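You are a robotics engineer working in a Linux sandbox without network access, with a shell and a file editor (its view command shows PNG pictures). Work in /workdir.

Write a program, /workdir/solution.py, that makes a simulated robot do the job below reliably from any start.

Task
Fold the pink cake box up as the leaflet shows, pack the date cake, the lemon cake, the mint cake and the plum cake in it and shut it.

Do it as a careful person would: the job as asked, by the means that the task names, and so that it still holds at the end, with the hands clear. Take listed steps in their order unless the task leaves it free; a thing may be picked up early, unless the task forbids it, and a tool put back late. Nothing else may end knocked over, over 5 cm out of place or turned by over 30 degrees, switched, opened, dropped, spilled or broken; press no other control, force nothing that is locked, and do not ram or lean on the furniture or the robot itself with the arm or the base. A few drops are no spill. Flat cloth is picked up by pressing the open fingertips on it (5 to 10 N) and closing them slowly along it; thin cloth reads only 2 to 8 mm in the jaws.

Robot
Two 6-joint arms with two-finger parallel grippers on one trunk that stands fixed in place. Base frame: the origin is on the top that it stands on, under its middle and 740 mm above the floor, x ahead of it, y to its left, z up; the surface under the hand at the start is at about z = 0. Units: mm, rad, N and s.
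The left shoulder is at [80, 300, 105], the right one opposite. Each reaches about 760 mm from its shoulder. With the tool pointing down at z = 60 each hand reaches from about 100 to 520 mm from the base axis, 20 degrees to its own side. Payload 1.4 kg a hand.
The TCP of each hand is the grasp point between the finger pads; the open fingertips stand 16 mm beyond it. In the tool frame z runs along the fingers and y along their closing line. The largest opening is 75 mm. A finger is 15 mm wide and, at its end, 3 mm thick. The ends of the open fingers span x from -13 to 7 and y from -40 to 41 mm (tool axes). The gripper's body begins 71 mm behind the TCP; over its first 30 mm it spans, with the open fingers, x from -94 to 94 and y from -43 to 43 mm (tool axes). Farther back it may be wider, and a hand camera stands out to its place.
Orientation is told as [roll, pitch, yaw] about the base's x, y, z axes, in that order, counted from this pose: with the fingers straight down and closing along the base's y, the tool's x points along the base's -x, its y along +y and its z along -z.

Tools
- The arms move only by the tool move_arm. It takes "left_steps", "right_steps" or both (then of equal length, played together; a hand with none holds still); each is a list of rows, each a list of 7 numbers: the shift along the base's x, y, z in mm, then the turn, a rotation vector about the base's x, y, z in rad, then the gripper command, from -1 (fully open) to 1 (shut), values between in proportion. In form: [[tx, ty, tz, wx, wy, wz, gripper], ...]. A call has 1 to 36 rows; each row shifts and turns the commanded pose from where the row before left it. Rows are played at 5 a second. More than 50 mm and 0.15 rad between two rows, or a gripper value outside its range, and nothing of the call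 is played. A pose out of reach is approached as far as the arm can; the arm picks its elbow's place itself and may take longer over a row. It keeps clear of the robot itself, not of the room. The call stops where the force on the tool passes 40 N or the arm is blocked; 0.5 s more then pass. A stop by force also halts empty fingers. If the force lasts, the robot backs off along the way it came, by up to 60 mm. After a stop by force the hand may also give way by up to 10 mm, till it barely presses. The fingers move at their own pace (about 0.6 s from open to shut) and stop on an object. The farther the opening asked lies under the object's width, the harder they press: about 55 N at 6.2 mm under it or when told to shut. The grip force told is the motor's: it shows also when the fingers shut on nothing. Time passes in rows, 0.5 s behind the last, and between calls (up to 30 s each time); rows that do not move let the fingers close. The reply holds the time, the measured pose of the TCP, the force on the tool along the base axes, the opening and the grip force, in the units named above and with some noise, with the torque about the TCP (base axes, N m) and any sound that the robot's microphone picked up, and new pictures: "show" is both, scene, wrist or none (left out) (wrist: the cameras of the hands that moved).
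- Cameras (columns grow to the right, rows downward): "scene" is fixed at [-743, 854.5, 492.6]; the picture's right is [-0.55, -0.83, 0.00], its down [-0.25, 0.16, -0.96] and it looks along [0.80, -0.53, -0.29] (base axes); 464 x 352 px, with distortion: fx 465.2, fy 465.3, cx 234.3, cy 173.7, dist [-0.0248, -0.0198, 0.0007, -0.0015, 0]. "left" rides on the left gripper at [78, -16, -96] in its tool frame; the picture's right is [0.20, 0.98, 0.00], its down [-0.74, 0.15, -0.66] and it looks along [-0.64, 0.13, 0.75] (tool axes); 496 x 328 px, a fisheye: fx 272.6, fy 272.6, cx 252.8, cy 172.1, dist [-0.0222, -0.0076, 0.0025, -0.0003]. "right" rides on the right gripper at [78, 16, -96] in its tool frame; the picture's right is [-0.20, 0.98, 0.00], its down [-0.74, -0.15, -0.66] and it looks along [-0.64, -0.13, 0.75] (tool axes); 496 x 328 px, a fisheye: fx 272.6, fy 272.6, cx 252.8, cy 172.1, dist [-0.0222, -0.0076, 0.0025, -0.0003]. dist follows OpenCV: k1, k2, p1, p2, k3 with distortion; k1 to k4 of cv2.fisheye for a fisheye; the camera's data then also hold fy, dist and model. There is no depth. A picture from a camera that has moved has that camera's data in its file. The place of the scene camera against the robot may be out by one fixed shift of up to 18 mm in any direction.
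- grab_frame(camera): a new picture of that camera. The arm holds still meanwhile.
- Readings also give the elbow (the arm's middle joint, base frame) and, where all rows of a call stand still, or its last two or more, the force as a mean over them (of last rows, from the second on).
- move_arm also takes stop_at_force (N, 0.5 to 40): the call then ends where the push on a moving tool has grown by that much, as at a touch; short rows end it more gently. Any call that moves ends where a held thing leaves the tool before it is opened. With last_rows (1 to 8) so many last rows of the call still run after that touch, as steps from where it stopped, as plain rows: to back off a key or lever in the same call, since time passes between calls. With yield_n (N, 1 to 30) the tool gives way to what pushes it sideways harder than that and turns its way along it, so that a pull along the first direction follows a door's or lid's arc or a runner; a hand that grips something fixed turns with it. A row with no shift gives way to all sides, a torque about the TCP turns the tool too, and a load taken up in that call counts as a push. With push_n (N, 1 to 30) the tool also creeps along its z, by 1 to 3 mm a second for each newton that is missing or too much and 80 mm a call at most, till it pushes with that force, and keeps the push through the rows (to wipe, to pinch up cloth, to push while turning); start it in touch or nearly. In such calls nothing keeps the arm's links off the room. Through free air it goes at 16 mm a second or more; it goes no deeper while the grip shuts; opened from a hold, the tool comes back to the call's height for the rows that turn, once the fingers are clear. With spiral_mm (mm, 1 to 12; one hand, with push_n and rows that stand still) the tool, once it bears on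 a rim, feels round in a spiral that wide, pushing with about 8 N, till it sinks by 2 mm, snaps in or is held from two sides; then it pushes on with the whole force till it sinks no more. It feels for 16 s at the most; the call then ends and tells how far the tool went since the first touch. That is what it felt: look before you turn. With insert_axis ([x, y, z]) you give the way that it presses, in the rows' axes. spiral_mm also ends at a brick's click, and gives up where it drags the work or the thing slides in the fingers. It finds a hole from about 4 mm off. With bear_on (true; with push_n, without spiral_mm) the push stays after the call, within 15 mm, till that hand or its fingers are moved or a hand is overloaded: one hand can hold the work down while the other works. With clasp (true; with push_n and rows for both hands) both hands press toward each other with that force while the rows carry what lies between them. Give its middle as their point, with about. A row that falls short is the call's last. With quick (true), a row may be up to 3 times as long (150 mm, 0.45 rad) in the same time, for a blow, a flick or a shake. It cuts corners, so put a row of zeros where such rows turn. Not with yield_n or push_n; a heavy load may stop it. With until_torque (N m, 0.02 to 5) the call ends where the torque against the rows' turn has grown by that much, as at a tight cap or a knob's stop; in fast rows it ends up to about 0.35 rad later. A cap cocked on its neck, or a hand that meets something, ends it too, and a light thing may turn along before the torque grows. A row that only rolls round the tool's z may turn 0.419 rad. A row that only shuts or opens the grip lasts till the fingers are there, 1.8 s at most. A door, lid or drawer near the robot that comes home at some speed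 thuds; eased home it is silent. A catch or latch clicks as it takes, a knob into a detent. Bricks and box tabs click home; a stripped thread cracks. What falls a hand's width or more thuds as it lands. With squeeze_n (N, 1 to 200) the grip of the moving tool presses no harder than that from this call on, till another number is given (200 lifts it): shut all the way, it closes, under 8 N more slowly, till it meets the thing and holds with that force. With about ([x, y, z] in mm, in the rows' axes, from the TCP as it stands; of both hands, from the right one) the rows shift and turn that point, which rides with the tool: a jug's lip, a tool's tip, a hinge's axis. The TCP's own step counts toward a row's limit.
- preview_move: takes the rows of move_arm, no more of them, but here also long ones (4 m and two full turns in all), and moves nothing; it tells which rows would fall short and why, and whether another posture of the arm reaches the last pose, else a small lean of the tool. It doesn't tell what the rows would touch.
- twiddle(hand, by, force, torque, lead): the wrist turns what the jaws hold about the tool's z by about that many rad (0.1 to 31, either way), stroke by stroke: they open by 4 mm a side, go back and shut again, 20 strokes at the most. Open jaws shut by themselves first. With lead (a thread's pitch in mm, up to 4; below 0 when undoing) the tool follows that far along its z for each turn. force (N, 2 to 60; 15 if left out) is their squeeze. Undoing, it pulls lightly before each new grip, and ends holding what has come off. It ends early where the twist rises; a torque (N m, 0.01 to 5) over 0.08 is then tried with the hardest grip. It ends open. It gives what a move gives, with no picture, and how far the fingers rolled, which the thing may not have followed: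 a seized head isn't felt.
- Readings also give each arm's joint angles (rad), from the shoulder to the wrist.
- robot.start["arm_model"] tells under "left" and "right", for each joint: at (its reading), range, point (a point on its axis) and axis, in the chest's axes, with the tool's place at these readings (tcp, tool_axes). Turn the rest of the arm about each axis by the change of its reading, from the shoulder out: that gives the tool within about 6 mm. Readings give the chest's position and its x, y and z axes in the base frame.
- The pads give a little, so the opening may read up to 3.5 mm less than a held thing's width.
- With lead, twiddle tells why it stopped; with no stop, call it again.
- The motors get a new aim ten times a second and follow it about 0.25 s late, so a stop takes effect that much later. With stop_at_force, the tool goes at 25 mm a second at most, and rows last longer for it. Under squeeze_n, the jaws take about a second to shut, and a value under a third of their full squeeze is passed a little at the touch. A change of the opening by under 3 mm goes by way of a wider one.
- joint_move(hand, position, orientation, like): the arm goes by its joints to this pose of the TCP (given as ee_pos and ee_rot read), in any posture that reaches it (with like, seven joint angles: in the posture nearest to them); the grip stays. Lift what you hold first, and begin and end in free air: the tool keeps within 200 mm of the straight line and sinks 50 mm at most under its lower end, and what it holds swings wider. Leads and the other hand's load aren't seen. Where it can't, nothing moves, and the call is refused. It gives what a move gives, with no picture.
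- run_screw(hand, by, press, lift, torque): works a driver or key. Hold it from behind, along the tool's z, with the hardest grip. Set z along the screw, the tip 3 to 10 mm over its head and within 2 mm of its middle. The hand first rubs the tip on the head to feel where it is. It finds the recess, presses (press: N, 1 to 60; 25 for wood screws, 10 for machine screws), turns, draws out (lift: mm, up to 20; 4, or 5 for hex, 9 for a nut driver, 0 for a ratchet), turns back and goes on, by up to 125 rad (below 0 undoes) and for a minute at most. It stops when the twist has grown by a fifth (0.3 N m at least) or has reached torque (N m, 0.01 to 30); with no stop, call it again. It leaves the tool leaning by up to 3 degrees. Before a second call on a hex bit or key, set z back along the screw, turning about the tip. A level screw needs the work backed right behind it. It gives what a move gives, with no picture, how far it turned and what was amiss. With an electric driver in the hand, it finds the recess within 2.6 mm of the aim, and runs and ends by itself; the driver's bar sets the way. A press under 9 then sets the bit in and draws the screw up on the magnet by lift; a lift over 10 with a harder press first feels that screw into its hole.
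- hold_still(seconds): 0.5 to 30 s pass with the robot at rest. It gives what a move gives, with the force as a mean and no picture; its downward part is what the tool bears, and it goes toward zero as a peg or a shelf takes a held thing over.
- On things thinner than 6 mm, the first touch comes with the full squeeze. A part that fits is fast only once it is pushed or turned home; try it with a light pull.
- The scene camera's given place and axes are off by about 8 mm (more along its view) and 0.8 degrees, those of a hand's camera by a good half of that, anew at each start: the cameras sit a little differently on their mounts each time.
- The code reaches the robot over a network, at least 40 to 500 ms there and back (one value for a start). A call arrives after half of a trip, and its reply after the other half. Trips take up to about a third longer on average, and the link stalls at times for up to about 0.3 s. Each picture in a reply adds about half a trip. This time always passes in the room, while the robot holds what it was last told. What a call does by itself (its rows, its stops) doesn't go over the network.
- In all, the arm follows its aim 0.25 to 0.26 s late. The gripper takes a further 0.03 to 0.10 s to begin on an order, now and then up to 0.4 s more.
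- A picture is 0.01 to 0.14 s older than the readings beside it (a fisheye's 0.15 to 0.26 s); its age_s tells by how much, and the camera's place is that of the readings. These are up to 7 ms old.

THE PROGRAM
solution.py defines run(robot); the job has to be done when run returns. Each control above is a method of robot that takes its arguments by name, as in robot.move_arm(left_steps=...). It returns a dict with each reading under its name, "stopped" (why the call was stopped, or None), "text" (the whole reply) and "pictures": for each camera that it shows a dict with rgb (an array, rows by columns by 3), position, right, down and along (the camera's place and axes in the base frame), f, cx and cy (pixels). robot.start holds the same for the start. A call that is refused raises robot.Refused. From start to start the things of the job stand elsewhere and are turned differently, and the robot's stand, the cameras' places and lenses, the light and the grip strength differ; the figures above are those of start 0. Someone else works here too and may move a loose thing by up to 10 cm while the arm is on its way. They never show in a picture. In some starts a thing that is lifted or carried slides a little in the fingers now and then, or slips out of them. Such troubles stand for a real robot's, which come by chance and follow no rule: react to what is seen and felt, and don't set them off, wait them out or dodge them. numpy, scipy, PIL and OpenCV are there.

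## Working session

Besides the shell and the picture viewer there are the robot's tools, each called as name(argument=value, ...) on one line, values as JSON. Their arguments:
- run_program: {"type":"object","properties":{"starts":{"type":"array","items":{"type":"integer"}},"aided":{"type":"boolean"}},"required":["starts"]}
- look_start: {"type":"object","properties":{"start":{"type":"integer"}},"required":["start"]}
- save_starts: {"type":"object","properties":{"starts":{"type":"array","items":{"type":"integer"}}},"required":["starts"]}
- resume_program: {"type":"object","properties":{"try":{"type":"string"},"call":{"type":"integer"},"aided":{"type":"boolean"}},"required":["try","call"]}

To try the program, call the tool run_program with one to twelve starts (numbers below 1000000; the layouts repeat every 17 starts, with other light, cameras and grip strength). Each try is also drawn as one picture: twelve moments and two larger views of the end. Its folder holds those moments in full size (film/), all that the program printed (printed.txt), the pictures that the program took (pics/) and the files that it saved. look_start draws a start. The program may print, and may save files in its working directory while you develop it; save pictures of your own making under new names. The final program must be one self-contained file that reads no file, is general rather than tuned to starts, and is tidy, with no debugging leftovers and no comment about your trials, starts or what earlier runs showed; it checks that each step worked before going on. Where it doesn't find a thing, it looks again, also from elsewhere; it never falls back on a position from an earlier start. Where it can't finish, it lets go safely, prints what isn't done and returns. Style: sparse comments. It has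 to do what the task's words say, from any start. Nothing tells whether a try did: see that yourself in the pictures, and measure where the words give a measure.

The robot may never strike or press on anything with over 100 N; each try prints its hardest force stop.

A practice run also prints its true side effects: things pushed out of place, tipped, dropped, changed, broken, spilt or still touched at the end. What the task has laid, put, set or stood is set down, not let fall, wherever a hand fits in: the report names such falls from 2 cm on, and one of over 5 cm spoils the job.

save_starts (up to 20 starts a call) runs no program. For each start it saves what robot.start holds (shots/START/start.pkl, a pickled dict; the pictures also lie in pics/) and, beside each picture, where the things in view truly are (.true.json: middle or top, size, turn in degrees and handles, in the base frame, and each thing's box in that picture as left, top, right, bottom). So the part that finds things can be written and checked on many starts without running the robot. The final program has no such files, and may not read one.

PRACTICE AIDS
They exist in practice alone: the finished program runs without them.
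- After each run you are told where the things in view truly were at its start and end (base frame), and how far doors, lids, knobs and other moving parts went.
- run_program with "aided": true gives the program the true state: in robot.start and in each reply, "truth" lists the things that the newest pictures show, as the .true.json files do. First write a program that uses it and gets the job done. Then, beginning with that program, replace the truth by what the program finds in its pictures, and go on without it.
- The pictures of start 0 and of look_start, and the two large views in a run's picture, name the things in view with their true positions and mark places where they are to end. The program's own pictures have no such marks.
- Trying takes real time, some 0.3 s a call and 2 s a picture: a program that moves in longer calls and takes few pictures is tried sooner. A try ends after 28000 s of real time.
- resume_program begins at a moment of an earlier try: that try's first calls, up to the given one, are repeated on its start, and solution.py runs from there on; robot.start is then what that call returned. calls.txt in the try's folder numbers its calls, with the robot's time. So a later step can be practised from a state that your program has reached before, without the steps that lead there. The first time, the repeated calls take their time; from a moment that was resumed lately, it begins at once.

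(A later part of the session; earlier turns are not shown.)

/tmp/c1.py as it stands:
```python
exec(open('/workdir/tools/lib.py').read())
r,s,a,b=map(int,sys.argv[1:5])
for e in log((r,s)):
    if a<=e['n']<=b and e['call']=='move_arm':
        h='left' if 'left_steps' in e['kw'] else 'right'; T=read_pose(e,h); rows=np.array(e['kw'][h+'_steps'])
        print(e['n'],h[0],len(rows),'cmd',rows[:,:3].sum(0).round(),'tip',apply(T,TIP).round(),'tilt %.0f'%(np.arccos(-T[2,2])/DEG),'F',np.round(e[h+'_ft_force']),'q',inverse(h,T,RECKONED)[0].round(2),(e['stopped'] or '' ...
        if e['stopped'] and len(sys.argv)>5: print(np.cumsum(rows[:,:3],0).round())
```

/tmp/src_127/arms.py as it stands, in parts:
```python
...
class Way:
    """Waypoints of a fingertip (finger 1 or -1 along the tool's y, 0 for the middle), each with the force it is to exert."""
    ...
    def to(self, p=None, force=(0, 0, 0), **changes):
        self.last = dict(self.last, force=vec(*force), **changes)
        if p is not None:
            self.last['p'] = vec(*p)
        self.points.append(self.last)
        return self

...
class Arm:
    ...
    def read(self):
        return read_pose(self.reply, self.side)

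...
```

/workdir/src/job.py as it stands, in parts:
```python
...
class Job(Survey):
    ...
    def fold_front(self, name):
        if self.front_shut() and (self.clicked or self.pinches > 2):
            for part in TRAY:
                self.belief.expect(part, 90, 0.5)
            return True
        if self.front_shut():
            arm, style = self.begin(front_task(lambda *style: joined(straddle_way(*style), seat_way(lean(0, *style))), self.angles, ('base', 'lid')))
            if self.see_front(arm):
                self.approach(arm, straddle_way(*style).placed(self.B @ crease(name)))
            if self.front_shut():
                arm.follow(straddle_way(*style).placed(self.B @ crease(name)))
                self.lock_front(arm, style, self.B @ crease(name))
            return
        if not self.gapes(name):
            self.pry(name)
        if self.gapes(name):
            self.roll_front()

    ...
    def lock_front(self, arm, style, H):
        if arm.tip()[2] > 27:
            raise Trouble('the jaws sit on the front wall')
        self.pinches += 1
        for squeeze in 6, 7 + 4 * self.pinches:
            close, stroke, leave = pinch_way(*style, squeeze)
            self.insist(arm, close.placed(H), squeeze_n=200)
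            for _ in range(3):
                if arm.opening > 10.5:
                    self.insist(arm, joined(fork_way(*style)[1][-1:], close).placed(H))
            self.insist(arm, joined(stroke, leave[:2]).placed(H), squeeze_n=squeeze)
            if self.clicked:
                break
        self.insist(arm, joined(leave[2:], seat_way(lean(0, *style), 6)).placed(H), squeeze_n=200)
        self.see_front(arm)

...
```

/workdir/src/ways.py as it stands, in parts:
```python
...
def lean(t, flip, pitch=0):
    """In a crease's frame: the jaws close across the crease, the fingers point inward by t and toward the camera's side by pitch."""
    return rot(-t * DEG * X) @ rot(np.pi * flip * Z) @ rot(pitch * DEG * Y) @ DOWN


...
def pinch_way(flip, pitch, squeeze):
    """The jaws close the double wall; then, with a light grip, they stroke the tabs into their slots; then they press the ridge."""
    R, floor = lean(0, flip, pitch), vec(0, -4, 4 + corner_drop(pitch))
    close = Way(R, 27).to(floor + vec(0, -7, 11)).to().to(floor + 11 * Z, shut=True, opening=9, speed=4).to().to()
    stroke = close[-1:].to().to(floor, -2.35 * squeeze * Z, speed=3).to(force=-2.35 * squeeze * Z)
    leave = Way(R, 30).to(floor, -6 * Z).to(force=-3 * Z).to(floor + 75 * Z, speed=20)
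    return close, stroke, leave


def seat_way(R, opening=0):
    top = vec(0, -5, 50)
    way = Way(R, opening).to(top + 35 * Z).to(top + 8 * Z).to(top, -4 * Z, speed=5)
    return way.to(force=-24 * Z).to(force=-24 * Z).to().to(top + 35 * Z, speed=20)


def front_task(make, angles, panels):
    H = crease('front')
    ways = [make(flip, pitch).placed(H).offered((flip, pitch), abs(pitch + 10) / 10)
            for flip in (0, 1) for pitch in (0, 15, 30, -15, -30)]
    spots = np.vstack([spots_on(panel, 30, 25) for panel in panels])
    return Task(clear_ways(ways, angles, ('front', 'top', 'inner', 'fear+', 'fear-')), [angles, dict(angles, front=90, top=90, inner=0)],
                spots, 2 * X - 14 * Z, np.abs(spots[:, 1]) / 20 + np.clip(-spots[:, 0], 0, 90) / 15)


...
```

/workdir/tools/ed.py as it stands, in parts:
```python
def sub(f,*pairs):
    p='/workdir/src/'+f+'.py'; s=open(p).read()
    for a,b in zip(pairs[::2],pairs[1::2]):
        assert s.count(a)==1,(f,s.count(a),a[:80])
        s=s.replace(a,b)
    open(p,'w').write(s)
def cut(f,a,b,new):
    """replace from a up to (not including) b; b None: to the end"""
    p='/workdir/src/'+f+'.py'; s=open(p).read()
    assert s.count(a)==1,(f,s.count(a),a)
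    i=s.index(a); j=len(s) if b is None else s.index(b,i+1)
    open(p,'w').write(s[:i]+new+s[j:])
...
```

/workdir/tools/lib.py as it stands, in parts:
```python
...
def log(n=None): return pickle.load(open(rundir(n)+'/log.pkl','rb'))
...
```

```bash
cd /workdir; python3 /tmp/c1.py 127 34 288 318 | cut -c1-130; grep -m1 "^survey" runs/127_start34/printed.txt; cat > /tmp/e9.py <<'E'
exec(open('/workdir/tools/lib.py').read())
for r in log((127,34)):
    if r.get('pictures') and 200<r['n']<330:
        for t in r['truth']:
            if t['name']=='cake box leaflet': print(r['n'],t['centre'],t['yaw'],end='; ')
E
python3 /tmp/e9.py; echo; cat src/room.py
```

```text
288 l 6 cmd [-32. -57. -17.] tip [237. 104.  79.] tilt 27 F [ 2. -1.  1.] q [ 0.63  0.11  1.85  1.22  1.09 -0.86] 
290 r 3 cmd [-71. -71.  42.] tip [104. -70. 136.] tilt 9 F [1. 1. 1.] q [ 1.58 -0.25  1.94  1.29  1.6  -1.21] 
291 l 9 cmd [-78. -43. -10.] tip [171.  61.  66.] tilt 33 F [ 2. -0.  0.] q [ 1.39 -0.25  2.27  0.73  2.02  0.31] 
292 l 13 cmd [-21.  23. -93.] tip [165.  62.   5.] tilt 32 F [-1.  1. 20.] q [ 1.4  -0.16  2.45  0.48  2.01  0.33] 
293 r 20 cmd [221.  65. -74.] tip [324.  -6.  67.] tilt 15 F [1. 2. 0.] q [0.83 0.4  1.5  0.98 1.57 0.05] 
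295 r 36 cmd [-21.  23.  55.] tip [303.  13. 114.] tilt 14 F [-3. -3. -2.] q [0.94 0.43 1.27 1.21 1.66 0.13] 
298 r 6 cmd [ 53. -48. -36.] tip [352. -30.  88.] tilt 21 F [ 1.  1. -0.] q [ 0.62  0.45  1.37  1.12  1.26 -0.11] 
299 r 20 cmd [-66.  44. -70.] tip [280.  41.  48.] tilt 26 F [-1.  1. 11.] q [0.82 0.43 1.59 0.85 1.19 0.14] 
302 r 7 cmd [-23.  13. -14.] tip [270.  49.  48.] tilt 19 F [ 0. -4. 19.] q [0.93 0.43 1.56 0.88 1.41 0.2 ] 
304 r 4 cmd [13.  4. 28.] tip [278.  43.  44.] tilt 26 F [-0. -2.  4.] q [0.83 0.43 1.61 0.82 1.21 0.14] 
306 r 7 cmd [-15.  -3. -29.] tip [269.  50.  45.] tilt 18 F [-2. -3. 17.] q [0.94 0.43 1.55 0.88 1.42 0.2 ] 
308 r 4 cmd [15.  3. 29.] tip [277.  44.  42.] tilt 26 F [1. 1. 4.] q [0.83 0.43 1.61 0.82 1.21 0.15] 
310 r 7 cmd [-14.  -3. -29.] tip [269.  51.  42.] tilt 18 F [-1. -3. 15.] q [0.94 0.44 1.55 0.87 1.41 0.2 ] 
312 r 4 cmd [14.  3. 29.] tip [276.  46.  37.] tilt 26 F [1. 3. 2.] q [0.83 0.44 1.61 0.81 1.2  0.14] 
314 r 6 cmd [-8. -3. 76.] tip [269.  27.  95.] tilt 27 F [-1. -2. -1.] q [0.81 0.33 1.54 0.99 1.19 0.13] 
315 l 6 cmd [ 26. -36.  98.] tip [172.  61.  65.] tilt 33 F [ 0. -1. -1.] q [ 1.37 -0.24  2.26  0.73  1.99  0.3 ] 
316 l 5 cmd [-68.  -6.  24.] tip [97. 56. 90.] tilt 12 F [ 0.  3. -0.] q [ 1.4  -0.12  2.    1.06  1.55  0.04] 
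317 r 3 cmd [ 17. -92.  44.] tip [287. -67. 139.] tilt 9 F [-0.  1. -1.] q [0.8  0.23 1.44 1.31 1.57 0.01] 
survey (381,-187,168) (514,200,41) [([376.0, -180.0], 167.0), ([518.0, 201.0], -140.0)]
318 [391.0, -196.0, 133.0] 168.0; 321 [391.0, -196.0, 133.0] 168.0; 323 [391.0, -196.0, 133.0] 168.0; 325 [391.0, -196.0, 133.0] 168.0; 


# Spheres that cover the hand (x, y, z, radius in the tool's frame; last column: which finger it rides on)
HAND_SPHERES = np.array(
    [(x, f * y, z, r, f) for f in (1, -1) for x, y, z, r in (
        (0, 2, 11, 5), (-7, 3, -1, 11), (-4, 6, -20, 11), (-28, 5, -22, 12), (-4, 9, -44, 14), (-54, 10, -51, 19))]
    + [(x, y, -80, 26, 0) for x in (-12, -72) for y in (-22, 22)]
    + [(-44, 0, -125, 38, 0), (20, 0, -108, 12, 0), (48, 0, -102, 14, 0)], float)
ARM_RADII = vec(34, 34, 36, 49, 42, 32, 32, 42, 42, 43)
RADII = np.r_[HAND_SPHERES[:, 3], 19, ARM_RADII]
WARY_RADII = RADII + np.r_[np.zeros(len(RADII) - 10), 6, 6, 8, 12, 26, 15, 8, 4, 0, 0]
FINGERS = 12


def hand_spheres(T, opening, sign=0):
    local = np.vstack([HAND_SPHERES, (78, -16 * sign, -96, 0, 0)])
    local = local[:, :3] + Y * local[:, 4:] * np.asarray(opening, float)[..., None, None] / 2
    return local @ np.swapaxes(T[..., :3, :3], -1, -2) + T[..., None, :3, 3]


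def spheres(side, q, opening):
    """Middles of the spheres that cover an arm; the first FINGERS of them are the fingers."""
    T, points, axes = forward(side, q)
    _, shoulder, elbow, wrist, hand, _ = np.moveaxis(points, -2, 0)
    fore = (wrist - elbow) / np.hypot(FORE, FORE_RISE)
    knee = elbow + 60 * fore + 45 * np.cross(fore, axes[..., 1, :])
    links = ([shoulder + s * (elbow - shoulder) for s in (0.3, 0.52, 0.74, 1)] + [knee + s * (wrist - knee) for s in (0, 0.35, 0.65, 1)]
             + [hand, hand + 68 * SIGN[side] * axes[..., 4, :]])
    return np.concatenate([hand_spheres(T, opening, SIGN[side]), np.stack(links, -2)], -2)


def from_segment(p, a, b):
    s = np.clip(dot(p - a, b - a) / dot(b - a, b - a), 0, 1)
    return norm(p - a - s[..., None] * (b - a))


def from_block(p, low, high):
    d = np.array([np.maximum(low[i] - p[..., i], p[..., i] - high[i]) for i in range(3)])
    return np.sqrt((np.maximum(d, 0) ** 2).sum(0)) + np.minimum(d.max(0), 0)


def from_stand(p):
    """Distance from the mast and the arms' feet."""
    parts = [from_segment(p, vec(0, 0, 0), vec(0, 0, 45)) - 46, from_segment(p, vec(0, 0, 60), vec(-230, 0, 700)) - 26]
    return np.min(parts + [from_segment(p, foot * (1, 1, 0), foot) - 46 for foot in FOOT.values()], 0)


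STAND_BALLS = np.vstack([np.linspace((0, 0, 0, 46), (0, 0, 40, 40), 3), np.linspace((0, 0, 60, 26), (-115, 0, 380, 26), 10)]
                        + [np.linspace((*foot[:2], 0, 55), (*foot, 50), 3) for foot in FOOT.values()])


def from_body(p):
    """Distance from the zone round the stand that the robot keeps its hands out of."""
    p = np.stack([p[..., 0], np.abs(p[..., 1]), p[..., 2]], -1)
    return np.min([from_segment(p, vec(0, 0, 0), vec(0, 0, 45)) - 54, from_segment(p, vec(0, 0, 60), vec(-230, 0, 700)) - 36,
                   from_segment(p, vec(60, 300, 0), vec(60, 300, 100)) - 71, from_block(p, vec(-140, 195, 0), vec(94, 405, 43)) - 8], 0)


LEAFLET = vec(210, 96.5, 265)
RIDGE = 48.0


def from_leaflet(p, T):
    x, y, z = np.moveaxis(apply(inv(T), p), -1, 0)
    section, ridge = np.stack([y, z], -1), vec(RIDGE, LEAFLET[2] + 15)
    d = np.minimum(*(from_segment(section, vec(s * LEAFLET[1], 0), ridge) for s in (1, -1)))
    d = np.where(z < np.interp(y, [-LEAFLET[1], RIDGE, LEAFLET[1]], [0, ridge[1], 0]), -d, d)
    aside = np.abs(x) - LEAFLET[0]
    return np.hypot(np.maximum(d, 0), np.maximum(aside, 0)) + np.minimum(np.maximum(d, aside), 0)


def from_panels(p, angles, names):
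    """Distance of points in the box's frame from the named panels."""
    frames = panel_frames(angles)
    d = np.full(p.shape[:-1], np.inf)
    for name in names:
        outline = np.array(PANELS[name][3])
        d = np.minimum(d, from_block(apply(inv(frames[name]), p), vec(*outline.min(0), 0), vec(*outline.max(0), CARD)))
    return d


def between_arms(a, b):
    """Least clearance of an arm's spheres in each of its postures a from the other arm's in all of its postures b."""
    points = a.reshape(-1, 3)
    d = np.min([(cdist(balls, points) - WARY_RADII[:, None]).min(0) for balls in b.reshape(-1, len(RADII), 3)], 0)
    return (d.reshape(a.shape[:-1]) - WARY_RADII).min(-1)


BOARD, CAKE = vec(85, 85, 9), vec(26, 26, 22)
CORNERS = np.array([(1, 1, 0), (-1, 1, 0), (-1, -1, 0), (1, -1, 0)], float)


def apart(A, B, half):
    """How far the corners of a square lie apart in two poses."""
    return norm(apply(A, half * CORNERS) - apply(B, half * CORNERS)).max()


def from_cakes(p, cakes):
    return np.min([np.full(p.shape[:-1], np.inf), *(from_block(apply(inv(C), p), -CAKE, CAKE) for C in cakes)], 0)


class Room:
    """What stands on the table. The table itself is taken to reach only as far as things stand on it."""

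    def __init__(self, things, belief, hands):
        self.leaflet, self.board, self.cakes = things['leaflet'], things['board'], {name: things[name] for name in FLAVOURS}
        self.belief, self.home, blank = belief, self.board, belief.box(belief.x)[0]
        feet = [foot + 55 * CORNERS for foot in (*FOOT.values(), 0 * X)]
        ground = np.vstack([apply(self.leaflet, CORNERS * LEAFLET), apply(self.board, CORNERS * BOARD), apply(blank, CORNERS * 130), things['table'], *feet])
        self.table, self.air = (ConvexHull(p[:, :2]).equations for p in (ground, np.vstack([ground, apply(blank, CORNERS * 230), apply(self.board, CORNERS * 125), hands])))

    @staticmethod
    def beyond(p, edges):
        return reduce(np.maximum, (a * p[..., 0] + b * p[..., 1] + c for a, b, c in edges))

    def move_board(self, T):
        self.cakes = {name: T @ inv(self.board) @ C if C[2, 3] > 5 else C for name, C in self.cakes.items()}
        self.board = T

    def from_board(self, p):
        return from_block(apply(inv(self.board), p), -BOARD, BOARD)

    def from_goods(self, p):
        d = np.full(p.shape[:-1], 50.0)
        low = p[..., 2] < 100
        d[low] = np.minimum(self.from_board(p[low]), from_cakes(p[low], self.cakes.values()))
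        return np.maximum(d, p[..., 2] - BOARD[2] - CAKE[2])

    def gaps(self, P, busy=False):
        """Clearances of an arm's spheres from each kind of thing, the board and its cakes last; busy fingers may touch the table."""
        parts = ((lambda p: from_leaflet(p, self.leaflet) - 10, slice(None)), (lambda p: 55 - self.beyond(p, self.air), slice(None)),
                 (from_body, slice(-10)), (from_stand, slice(-7, None)), (lambda p: p[..., 2], slice(FINGERS * busy, None)), (self.from_goods, slice(-10)))
        return [(distance(P[..., part, :]) - RADII[part]).min(-1) for distance, part in parts]

    def for_box(self, B, points):
        """Least clearance of the box; flat card slides under the stand and may overhang a little."""
        p = apply(B, points)
        d = np.minimum(np.minimum(from_leaflet(p, self.leaflet) - 4, self.from_goods(p) - 8), 70 - self.beyond(p, self.table))
        return np.minimum(d, np.where(points[:, 2] > 5, from_stand(p), np.inf)).min(-1)
```

```bash
cd /workdir; python3 - <<'E'
exec(open('/workdir/tools/ed.py').read())
cut('ways','def seat_way(','def front_task(','''def seat_way(flip, pitch):
    """The fingertips press the wall's top level, at three places across it."""
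    way = Way(lean(0, flip, pitch), 6).to((0, -5, 85))
    for y in -5, -1.7, 1.5:
        way.to((0, y, 60), speed=20).to((0, y, 50), -4 * Z, speed=5).to(force=-24 * Z).to(force=-24 * Z).to()
    return way.to((0, 0, 85), speed=20)


''')
sub('ways','stroke the tabs into their slots; then they press the ridge.','stroke the tabs into their slots; then they let go.')
import re
s=open('src/job.py').read().replace('seat_way(lean(0, *style), 6)','seat_way(*style)').replace('seat_way(lean(0, *style))','seat_way(*style)'); open('src/job.py','w').write(s)
E
grep -n seat_way src/job.py | cut -c1-170; tools/b.sh t1
```

```text
154:            arm, style = self.begin(front_task(lambda *style: joined(straddle_way(*style), seat_way(*style)), self.angles, ('base', 'lid')))
176:            return joined(*first, *fork_way(*style), seat_way(*style))
217:        self.insist(arm, joined(leave[2:], seat_way(*style)).placed(H), squeeze_n=200)
```

run_program(starts=[170,171,172,174,176,177,179,180,182,183,185,186], aided=true)

```text
start 170: the program ran to its end; ended at 1570 s after 561 calls; force stops 0; side effects: none; picture: runs/131_start170/film.png
truly, at the start (base frame, mm): pink cake box middle [216.0, 151.0, 2.0], turned 114.0 degrees; date cake middle [523.0, 265.0, 20.0], turned -136.0 degrees; lemon cake middle [455.0, 206.0, 20.0], turned -140.0 degrees; mint cake middle [513.0, 138.0, 20.0], turned -136.0 degrees; plum cake middle [582.0, 196.0, 20.0], turned -148.0 degrees; pink cake box inner wall middle [366.0, 219.0, 2.0], turned to 0.0 degrees (shut 90.0, open 0.0); cake box leaflet middle [375.0, -181.0, 133.0], turned 167.0 degrees; pink cake box wall top middle [342.0, 208.0, 2.0], turned to -0.0 degrees (shut 90.0, open 0.0); pink cake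 box right front ear middle [275.0, 294.0, 2.0], turned to -0.0 degrees (shut 90.0, open 0.0); pink cake box front wall middle [317.0, 197.0, 2.0], turned to -0.0 degrees (shut 90.0, open 0.0); cake board middle [518.0, 201.0, 5.0], turned -140.0 degrees; pink cake box left front ear middle [362.0, 102.0, 2.0], turned to -0.0 degrees (shut 90.0, open 0.0); pink cake box right side middle [172.0, 248.0, 2.0], turned to 0.0 degrees (shut 90.0, open 0.0); pink cake box left side middle [259.0, 55.0, 2.0], turned to 0.0 degrees (shut 90.0, open 0.0); pink cake box right back ear middle [72.0, 202.0, 2.0], turned to 0.0 degrees (shut 90.0, open 0.0); pink cake box left back ear middle [159.0, 10.0, 2.0], turned to 0.0 degrees (shut 90.0, open 0.0)
truly, at the end (base frame, mm): pink cake box inside top [337.0, 55.0, 3.0], turned 109.0 degrees; pink cake box back wall middle [256.0, 28.0, 26.0], turned to 88.2 degrees (shut 90.0, open 0.0); pink cake box right side middle [312.0, 133.0, 26.0], turned to 89.6 degrees (shut 90.0, open 0.0); pink cake box lid middle [332.0, 54.0, 46.0], turned to 94.1 degrees (shut 90.0, open 0.0); pink cake box right lid wing middle [310.0, 128.0, 28.0], turned to 89.0 degrees (shut 90.0, open 0.0); pink cake box wall top middle [417.0, 83.0, 50.0], turned to 86.4 degrees (shut 90.0, open 0.0); pink cake box front wall middle [421.0, 84.0, 26.0], turned to 89.4 degrees (shut 90.0, open 0.0); pink cake box inner wall middle [414.0, 81.0, 26.0], turned to 92.7 degrees (shut 90.0, open 0.0); cake board middle [518.0, 201.0, 5.0], turned -140.0 degrees; pink cake box lid flap middle [410.0, 80.0, 23.0], turned to 85.7 degrees (shut 90.0, open 0.0); pink cake box left lid wing middle [359.0, -18.0, 28.0], turned to 91.8 degrees (shut 90.0, open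 0.0); pink cake box left side middle [364.0, -21.0, 26.0], turned to 89.6 degrees (shut 90.0, open 0.0); cake box leaflet middle [377.0, -185.0, 133.0], turned 168.0 degrees
truly, parts that move: pink cake box inner wall turns from 90 (shut) to 0 (open) degrees: 0 at the start, 0 to 105 on the way, 92.7 at the end; pink cake box wall top turns from 90 (shut) to 0 (open) degrees: -0 at the start, -0.7 to 98.1 on the way, 86.4 at the end; pink cake box right front ear turns from 90 (shut) to 0 (open) degrees: -0 at the start, -0.4 to 124.3 on the way, 89.6 at the end; pink cake box front wall turns from 90 (shut) to 0 (open) degrees: -0 at the start, -7.5 to 90.5 on the way, 89.4 at the end; pink cake box left front ear turns from 90 (shut) to 0 (open) degrees: -0 at the start, -1.1 to 124.5 on the way, 89.6 at the end; pink cake box right side turns from 90 (shut) to 0 (open) degrees: 0 at the start, 0 to 134.4 on the way, 89.6 at the end; pink cake box left side turns from 90 (shut) to 0 (open) degrees: 0 at the start, 0 to 134.8 on the way, 89.6 at the end; pink cake box right back ear turns from 90 (shut) to 0 (open) degrees: 0 at the start, -0.4 to 163 on the way, 90.4 at the end

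start 171: the program ran to its end; ended at 1516 s after 505 calls; force stops 1, the hardest at 40 N; side effects: none; picture: runs/131_start171/film.png
truly, at the start (base frame, mm): pink cake box middle [316.0, 192.0, 2.0], turned 103.0 degrees; date cake middle [674.0, 112.0, 20.0], turned 104.0 degrees; pink cake box inside top [314.0, 192.0, 3.0], turned 103.0 degrees; lemon cake middle [659.0, 201.0, 20.0], turned 100.0 degrees; mint cake middle [570.0, 185.0, 20.0], turned 104.0 degrees; plum cake middle [585.0, 97.0, 20.0], turned 92.0 degrees; pink cake box right front ear middle [402.0, 320.0, 2.0], turned to -0.0 degrees (shut 90.0, open 0.0); pink cake box front wall middle [424.0, 217.0, 2.0], turned to -0.0 degrees (shut 90.0, open 0.0); pink cake box wall top middle [451.0, 223.0, 2.0], turned to -0.0 degrees (shut 90.0, open 0.0); pink cake box inner wall middle [477.0, 230.0, 2.0], turned to 0.0 degrees (shut 90.0, open 0.0); pink cake box right side middle [292.0, 295.0, 2.0], turned to 0.0 degrees (shut 90.0, open 0.0); pink cake box left front ear middle [449.0, 115.0, 2.0], turned to -0.0 degrees (shut 90.0, open 0.0); pink cake box left side middle [340.0, 89.0, 2.0], turned to 0.0 degrees (shut 90.0, open 0.0); cake box leaflet middle [601.0, -169.0, 133.0], turned 166.0 degrees; pink cake box back wall middle [208.0, 167.0, 2.0], turned to -0.0 degrees (shut 90.0, open 0.0); cake board middle [622.0, 149.0, 5.0], turned 100.0 degrees
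truly, at the end (base frame, mm): pink cake box middle [409.0, 62.0, 2.0], turned 116.0 degrees; pink cake box inside top [408.0, 61.0, 3.0], turned 116.0 degrees; pink cake box back wall middle [330.0, 24.0, 26.0], turned to 87.6 degrees (shut 90.0, open 0.0); pink cake box left back ear middle [358.0, -23.0, 26.0], turned to 90.5 degrees (shut 90.0, open 0.0); pink cake box right back ear middle [311.0, 75.0, 26.0], turned to 90.9 degrees (shut 90.0, open 0.0); pink cake box right side middle [374.0, 135.0, 26.0], turned to 89.6 degrees (shut 90.0, open 0.0); pink cake box right lid wing middle [373.0, 128.0, 30.0], turned to 94.6 degrees (shut 90.0, open 0.0); pink cake box lid middle [403.0, 59.0, 48.0], turned to 93.3 degrees (shut 90.0, open 0.0); pink cake box wall top middle [485.0, 98.0, 50.0], turned to 89.1 degrees (shut 90.0, open 0.0); pink cake box lid flap middle [477.0, 94.0, 27.0], turned to 86.4 degrees (shut 90.0, open 0.0); pink cake box left lid wing middle [437.0, -6.0, 30.0], turned to 102.6 degrees (shut 90.0, open 0.0); pink cake box inner wall middle [481.0, 96.0, 26.0], turned to 90.0 degrees (shut 90.0, open 0.0); pink cake box front wall middle [488.0, 99.0, 26.0], turned to 89.4 degrees (shut 90.0, open 0.0); pink cake box left side middle [445.0, -12.0, 26.0], turned to 89.6 degrees (shut 90.0, open 0.0); pink cake box left front ear middle [507.0, 50.0, 26.0], turned to 89.6 degrees (shut 90.0, open 0.0); cake board middle [622.0, 149.0, 5.0], turned 100.0 degrees
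truly, parts that move: pink cake box right front ear turns from 90 (shut) to 0 (open) degrees: -0 at the start, -0 to 124.6 on the way, 89.6 at the end; pink cake box front wall turns from 90 (shut) to 0 (open) degrees: -0 at the start, -0.8 to 90.6 on the way, 89.4 at the end; pink cake box wall top turns from 90 (shut) to 0 (open) degrees: -0 at the start, -0.1 to 98.3 on the way, 89.1 at the end; pink cake box inner wall turns from 90 (shut) to 0 (open) degrees: 0 at the start, -0.6 to 110.9 on the way, 90 at the end; pink cake box right side turns from 90 (shut) to 0 (open) degrees: 0 at the start, 0 to 134 on the way, 89.6 at the end; pink cake box left front ear turns from 90 (shut) to 0 (open) degrees: -0 at the start, -1.6 to 124.8 on the way, 89.6 at the end; pink cake box left side turns from 90 (shut) to 0 (open) degrees: 0 at the start, 0 to 135.1 on the way, 89.6 at the end; pink cake box back wall turns from 90 (shut) to 0 (open) degrees: -0 at the start, -3.9 to 90.5 on the way, 87.6 at the end

start 172: the program ran to its end; ended at 1699 s after 577 calls; force stops 2, the hardest at 40 N; side effects: none; picture: runs/131_start172/film.png
truly, at the start (base frame, mm): pink cake box middle [257.0, 213.0, 2.0], turned 95.0 degrees; date cake middle [646.0, 188.0, 20.0], turned -128.0 degrees; pink cake box inside top [255.0, 212.0, 3.0], turned 95.0 degrees; lemon cake middle [587.0, 121.0, 20.0], turned -132.0 degrees; mint cake middle [654.0, 61.0, 20.0], turned -128.0 degrees; plum cake middle [714.0, 129.0, 20.0], turned -140.0 degrees; pink cake box right front ear middle [359.0, 328.0, 2.0], turned to -0.0 degrees (shut 90.0, open 0.0); pink cake box wall top middle [394.0, 226.0, 2.0], turned to -0.0 degrees (shut 90.0, open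 0.0); pink cake box inner wall middle [421.0, 228.0, 2.0], turned to 0.0 degrees (shut 90.0, open 0.0); pink cake box front wall middle [367.0, 223.0, 2.0], turned to -0.0 degrees (shut 90.0, open 0.0); pink cake box right side middle [247.0, 318.0, 2.0], turned to 0.0 degrees (shut 90.0, open 0.0); cake box leaflet middle [503.0, -147.0, 133.0], turned 176.0 degrees; pink cake box left front ear middle [379.0, 118.0, 2.0], turned to -0.0 degrees (shut 90.0, open 0.0); pink cake box left side middle [267.0, 107.0, 2.0], turned to 0.0 degrees (shut 90.0, open 0.0); pink cake box right back ear middle [137.0, 307.0, 2.0], turned to 0.0 degrees (shut 90.0, open 0.0); pink cake box back wall middle [147.0, 202.0, 2.0], turned to -0.0 degrees (shut 90.0, open 0.0)
truly, at the end (base frame, mm): pink cake box middle [347.0, 171.0, 2.0], turned 132.0 degrees; pink cake box inside top [346.0, 169.0, 3.0], turned 132.0 degrees; pink cake box wall top middle [410.0, 226.0, 50.0], turned to 89.1 degrees (shut 90.0, open 0.0); pink cake box front wall middle [412.0, 228.0, 26.0], turned to 89.4 degrees (shut 90.0, open 0.0); pink cake box inner wall middle [407.0, 223.0, 26.0], turned to 90.0 degrees (shut 90.0, open 0.0); pink cake box lid flap middle [404.0, 220.0, 23.0], turned to 84.9 degrees (shut 90.0, open 0.0); pink cake box right side middle [293.0, 232.0, 26.0], turned to 89.6 degrees (shut 90.0, open 0.0); pink cake box right lid wing middle [295.0, 222.0, 28.0], turned to 102.3 degrees (shut 90.0, open 0.0); pink cake box lid middle [342.0, 166.0, 46.0], turned to 94.7 degrees (shut 90.0, open 0.0); pink cake box back wall middle [282.0, 112.0, 26.0], turned to 87.6 degrees (shut 90.0, open 0.0); pink cake box left lid wing middle [394.0, 111.0, 28.0], turned to 93.1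 degrees (shut 90.0, open 0.0); pink cake box left side middle [402.0, 109.0, 26.0], turned to 89.6 degrees (shut 90.0, open 0.0); cake board middle [650.0, 125.0, 5.0], turned -132.0 degrees; cake box leaflet middle [503.0, -147.0, 133.0], turned 176.0 degrees
truly, parts that move: pink cake box right front ear turns from 90 (shut) to 0 (open) degrees: -0 at the start, -0 to 124.5 on the way, 89.6 at the end; pink cake box wall top turns from 90 (shut) to 0 (open) degrees: -0 at the start, -0.2 to 98.2 on the way, 89.1 at the end; pink cake box inner wall turns from 90 (shut) to 0 (open) degrees: 0 at the start, 0 to 107 on the way, 90 at the end; pink cake box front wall turns from 90 (shut) to 0 (open) degrees: -0 at the start, -9.8 to 90.5 on the way, 89.4 at the end; pink cake box right side turns from 90 (shut) to 0 (open) degrees: 0 at the start, 0 to 133.7 on the way, 89.6 at the end; pink cake box left front ear turns from 90 (shut) to 0 (open) degrees: -0 at the start, -1.9 to 123.1 on the way, 89.6 at the end; pink cake box left side turns from 90 (shut) to 0 (open) degrees: 0 at the start, 0 to 135.3 on the way, 89.6 at the end; pink cake box right back ear turns from 90 (shut) to 0 (open) degrees: 0 at the start, -79.3 to 161.9 on the way, 89.5 at the end

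start 174: the program ran to its end; ended at 1404 s after 518 calls; force stops 0; side effects: none; picture: runs/131_start174/film.png
truly, at the start (base frame, mm): pink cake box middle [244.0, 221.0, 2.0], turned 113.0 degrees; date cake middle [619.0, 128.0, 20.0], turned -176.0 degrees; pink cake box inside top [243.0, 221.0, 3.0], turned 113.0 degrees; lemon cake middle [529.0, 128.0, 20.0], turned 180.0 degrees; mint cake middle [529.0, 38.0, 20.0], turned -176.0 degrees; plum cake middle [619.0, 38.0, 20.0], turned 172.0 degrees; pink cake box inner wall middle [396.0, 286.0, 2.0], turned to 0.0 degrees (shut 90.0, open 0.0); pink cake box wall top middle [371.0, 276.0, 2.0], turned to -0.0 degrees (shut 90.0, open 0.0); pink cake box front wall middle [346.0, 265.0, 2.0], turned to -0.0 degrees (shut 90.0, open 0.0); pink cake box right front ear middle [306.0, 363.0, 2.0], turned to -0.0 degrees (shut 90.0, open 0.0); pink cake box left front ear middle [389.0, 169.0, 2.0], turned to -0.0 degrees (shut 90.0, open 0.0); pink cake box right side middle [203.0, 319.0, 2.0], turned to 0.0 degrees (shut 90.0, open 0.0); pink cake box left side middle [286.0, 124.0, 2.0], turned to 0.0 degrees (shut 90.0, open 0.0); cake box leaflet middle [605.0, -155.0, 133.0], turned 177.0 degrees; cake board middle [574.0, 83.0, 5.0], turned 180.0 degrees; pink cake box back wall middle [142.0, 178.0, 2.0], turned to -0.0 degrees (shut 90.0, open 0.0)
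truly, at the end (base frame, mm): pink cake box inside top [347.0, 165.0, 3.0], turned 139.0 degrees; pink cake box wall top middle [404.0, 229.0, 50.0], turned to 90.3 degrees (shut 90.0, open 0.0); pink cake box right side middle [287.0, 220.0, 26.0], turned to 89.6 degrees (shut 90.0, open 0.0); pink cake box right lid wing middle [289.0, 213.0, 28.0], turned to 93.4 degrees (shut 90.0, open 0.0); pink cake box front wall middle [406.0, 232.0, 26.0], turned to 89.4 degrees (shut 90.0, open 0.0); pink cake box inner wall middle [401.0, 226.0, 26.0], turned to 89.0 degrees (shut 90.0, open 0.0); pink cake box lid flap middle [398.0, 223.0, 24.0], turned to 85.5 degrees (shut 90.0, open 0.0); pink cake box back wall middle [291.0, 101.0, 26.0], turned to 88.1 degrees (shut 90.0, open 0.0); pink cake box lid middle [344.0, 161.0, 46.0], turned to 94.0 degrees (shut 90.0, open 0.0); pink cake box left lid wing middle [404.0, 112.0, 28.0], turned to 88.5 degrees (shut 90.0, open 0.0); pink cake box left side middle [410.0, 112.0, 26.0], turned to 89.6 degrees (shut 90.0, open 0.0); cake board middle [574.0, 83.0, 5.0], turned 180.0 degrees
truly, parts that move: pink cake box inner wall turns from 90 (shut) to 0 (open) degrees: 0 at the start, -1 to 106.6 on the way, 89 at the end; pink cake box wall top turns from 90 (shut) to 0 (open) degrees: -0 at the start, -0.1 to 98.6 on the way, 90.3 at the end; pink cake box front wall turns from 90 (shut) to 0 (open) degrees: -0 at the start, -8.4 to 90.6 on the way, 89.4 at the end; pink cake box right front ear turns from 90 (shut) to 0 (open) degrees: -0 at the start, -2.5 to 125.1 on the way, 89.6 at the end; pink cake box left front ear turns from 90 (shut) to 0 (open) degrees: -0 at the start, -1.6 to 125.6 on the way, 89.6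 at the end; pink cake box right side turns from 90 (shut) to 0 (open) degrees: 0 at the start, 0 to 135.7 on the way, 89.6 at the end; pink cake box left side turns from 90 (shut) to 0 (open) degrees: 0 at the start, 0 to 135.1 on the way, 89.6 at the end; pink cake box back wall turns from 90 (shut) to 0 (open) degrees: -0 at the start, -1.1 to 90.6 on the way, 88.1 at the end

start 176: the program ran to its end; ended at 1404 s after 521 calls; force stops 1, the hardest at 40 N; side effects: none; picture: runs/131_start176/film.png
truly, at the start (base frame, mm): pink cake box middle [332.0, 180.0, 2.0], turned 75.0 degrees; date cake middle [695.0, 226.0, 20.0], turned 164.0 degrees; pink cake box inside top [331.0, 180.0, 3.0], turned 75.0 degrees; lemon cake middle [610.0, 256.0, 20.0], turned 160.0 degrees; mint cake middle [580.0, 172.0, 20.0], turned 164.0 degrees; plum cake middle [664.0, 141.0, 20.0], turned 152.0 degrees; pink cake box right side middle [359.0, 282.0, 2.0], turned to 0.0 degrees (shut 90.0, open 0.0); pink cake box right front ear middle [468.0, 253.0, 2.0], turned to -0.0 degrees (shut 90.0, open 0.0); pink cake box right back ear middle [253.0, 310.0, 2.0], turned to 0.0 degrees (shut 90.0, open 0.0); pink cake box front wall middle [440.0, 151.0, 2.0], turned to -0.0 degrees (shut 90.0, open 0.0); pink cake box wall top middle [466.0, 144.0, 2.0], turned to -0.0 degrees (shut 90.0, open 0.0); pink cake box inner wall middle [492.0, 138.0, 2.0], turned to 0.0 degrees (shut 90.0, open 0.0); pink cake box back wall middle [225.0, 208.0, 2.0], turned to -0.0 degrees (shut 90.0, open 0.0); pink cake box left side middle [306.0, 77.0, 2.0], turned to 0.0 degrees (shut 90.0, open 0.0); pink cake box left front ear middle [414.0, 49.0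, 2.0], turned to -0.0 degrees (shut 90.0, open 0.0); pink cake box right lid wing middle [144.0, 328.0, 2.0], turned to 0.0 degrees (shut 90.0, open 0.0)
truly, at the end (base frame, mm): pink cake box inside top [380.0, 106.0, 3.0], turned 123.0 degrees; pink cake box back wall middle [308.0, 59.0, 26.0], turned to 87.6 degrees (shut 90.0, open 0.0); pink cake box wall top middle [451.0, 153.0, 50.0], turned to 80.2 degrees (shut 90.0, open 0.0); pink cake box right side middle [337.0, 175.0, 26.0], turned to 89.6 degrees (shut 90.0, open 0.0); pink cake box right lid wing middle [337.0, 167.0, 28.0], turned to 96.5 degrees (shut 90.0, open 0.0); pink cake box lid middle [375.0, 103.0, 46.0], turned to 94.5 degrees (shut 90.0, open 0.0); pink cake box front wall middle [454.0, 154.0, 26.0], turned to 89.5 degrees (shut 90.0, open 0.0); pink cake box inner wall middle [448.0, 150.0, 27.0], turned to 98.8 degrees (shut 90.0, open 0.0); pink cake box lid flap middle [444.0, 148.0, 24.0], turned to 85.2 degrees (shut 90.0, open 0.0); pink cake box left lid wing middle [419.0, 41.0, 28.0], turned to 95.3 degrees (shut 90.0, open 0.0); pink cake box left side middle [426.0, 39.0, 26.0], turned to 89.6 degrees (shut 90.0, open 0.0); cake board middle [637.0, 199.0, 5.0], turned 160.0 degrees; cake box leaflet middle [613.0, -107.0, 133.0], turned 177.0 degrees
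truly, parts that move: pink cake box right side turns from 90 (shut) to 0 (open) degrees: 0 at the start, 0 to 134.9 on the way, 89.6 at the end; pink cake box right front ear turns from 90 (shut) to 0 (open) degrees: -0 at the start, -1.3 to 124.8 on the way, 89.6 at the end; pink cake box right back ear turns from 90 (shut) to 0 (open) degrees: 0 at the start, -1.3 to 162.6 on the way, 89.4 at the end; pink cake box front wall turns from 90 (shut) to 0 (open) degrees: -0 at the start, -5.1 to 91.4 on the way, 89.5 at the end; pink cake box wall top turns from 90 (shut) to 0 (open) degrees: -0 at the start, -0.5 to 98.1 on the way, 80.2 at the end; pink cake box inner wall turns from 90 (shut) to 0 (open) degrees: 0 at the start, -1.1 to 110.7 on the way, 98.8 at the end; pink cake box back wall turns from 90 (shut) to 0 (open) degrees: -0 at the start, -0.5 to 90.6 on the way, 87.6 at the end; pink cake box left side turns from 90 (shut) to 0 (open) degrees: 0 at the start, 0 to 135.1 on the way, 89.6 at the end

start 177: the program ran to its end; ended at 1346 s after 426 calls; force stops 0; side effects: none; picture: runs/131_start177/film.png
truly, at the start (base frame, mm): pink cake box middle [223.0, 171.0, 2.0], turned 86.0 degrees; date cake middle [605.0, 178.0, 20.0], turned -116.0 degrees; pink cake box inside top [222.0, 171.0, 3.0], turned 86.0 degrees; lemon cake middle [560.0, 101.0, 20.0], turned -120.0 degrees; mint cake middle [637.0, 55.0, 20.0], turned -116.0 degrees; plum cake middle [683.0, 133.0, 20.0], turned -128.0 degrees; pink cake box right front ear middle [344.0, 268.0, 2.0], turned to -0.0 degrees (shut 90.0, open 0.0); pink cake box inner wall middle [388.0, 158.0, 2.0], turned to 0.0 degrees (shut 90.0, open 0.0); pink cake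 box wall top middle [361.0, 160.0, 2.0], turned to -0.0 degrees (shut 90.0, open 0.0); pink cake box front wall middle [334.0, 162.0, 2.0], turned to -0.0 degrees (shut 90.0, open 0.0); pink cake box right side middle [232.0, 276.0, 2.0], turned to 0.0 degrees (shut 90.0, open 0.0); pink cake box left front ear middle [327.0, 57.0, 2.0], turned to -0.0 degrees (shut 90.0, open 0.0); cake box leaflet middle [639.0, -145.0, 133.0], turned -179.0 degrees; pink cake box right back ear middle [122.0, 285.0, 2.0], turned to 0.0 degrees (shut 90.0, open 0.0); cake board middle [621.0, 117.0, 5.0], turned -120.0 degrees; pink cake box left side middle [215.0, 66.0, 2.0], turned to 0.0 degrees (shut 90.0, open 0.0)
truly, at the end (base frame, mm): pink cake box middle [380.0, 38.0, 2.0], turned 111.0 degrees; pink cake box inside top [378.0, 37.0, 3.0], turned 111.0 degrees; pink cake box left back ear middle [322.0, -43.0, 26.0], turned to 89.4 degrees (shut 90.0, open 0.0); pink cake box back wall middle [298.0, 6.0, 26.0], turned to 87.8 degrees (shut 90.0, open 0.0); pink cake box right back ear middle [282.0, 59.0, 26.0], turned to 89.4 degrees (shut 90.0, open 0.0); pink cake box lid middle [374.0, 36.0, 48.0], turned to 93.3 degrees (shut 90.0, open 0.0); pink cake box left lid wing middle [403.0, -33.0, 29.0], turned to 96.9 degrees (shut 90.0, open 0.0); pink cake box left side middle [410.0, -38.0, 26.0], turned to 89.4 degrees (shut 90.0, open 0.0); pink cake box right side middle [350.0, 114.0, 26.0], turned to 89.4 degrees (shut 90.0, open 0.0); pink cake box right lid wing middle [349.0, 107.0, 29.0], turned to 95.1 degrees (shut 90.0, open 0.0); pink cake box wall top middle [458.0, 69.0, 50.0], turned to 89.4 degrees (shut 90.0, open 0.0); pink cake box inner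 wall middle [454.0, 67.0, 26.0], turned to 89.8 degrees (shut 90.0, open 0.0); pink cake box front wall middle [461.0, 70.0, 26.0], turned to 89.4 degrees (shut 90.0, open 0.0); cake board middle [621.0, 117.0, 5.0], turned -120.0 degrees; cake box leaflet middle [639.0, -146.0, 133.0], turned -178.0 degrees
truly, parts that move: pink cake box right front ear turns from 90 (shut) to 0 (open) degrees: -0 at the start, -6 to 124.6 on the way, 89.6 at the end; pink cake box inner wall turns from 90 (shut) to 0 (open) degrees: 0 at the start, -0.8 to 108.4 on the way, 89.8 at the end; pink cake box wall top turns from 90 (shut) to 0 (open) degrees: -0 at the start, -0.6 to 98.3 on the way, 89.4 at the end; pink cake box front wall turns from 90 (shut) to 0 (open) degrees: -0 at the start, -8.9 to 90.6 on the way, 89.4 at the end; pink cake box right side turns from 90 (shut) to 0 (open) degrees: 0 at the start, 0 to 137.4 on the way, 89.4 at the end; pink cake box left front ear turns from 90 (shut) to 0 (open) degrees: -0 at the start, -2.9 to 124.7 on the way, 89.6 at the end; pink cake box right back ear turns from 90 (shut) to 0 (open) degrees: 0 at the start, -6 to 162.4 on the way, 89.4 at the end; pink cake box left side turns from 90 (shut) to 0 (open) degrees: 0 at the start, 0 to 135.9 on the way, 89.4 at the end

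start 179: the program ran to its end; ended at 1218 s after 440 calls; force stops 1, the hardest at 40 N; side effects: tea cake was dropped, not set down; mint cake was let fall 6 cm into its place; picture: runs/131_start179/film.png
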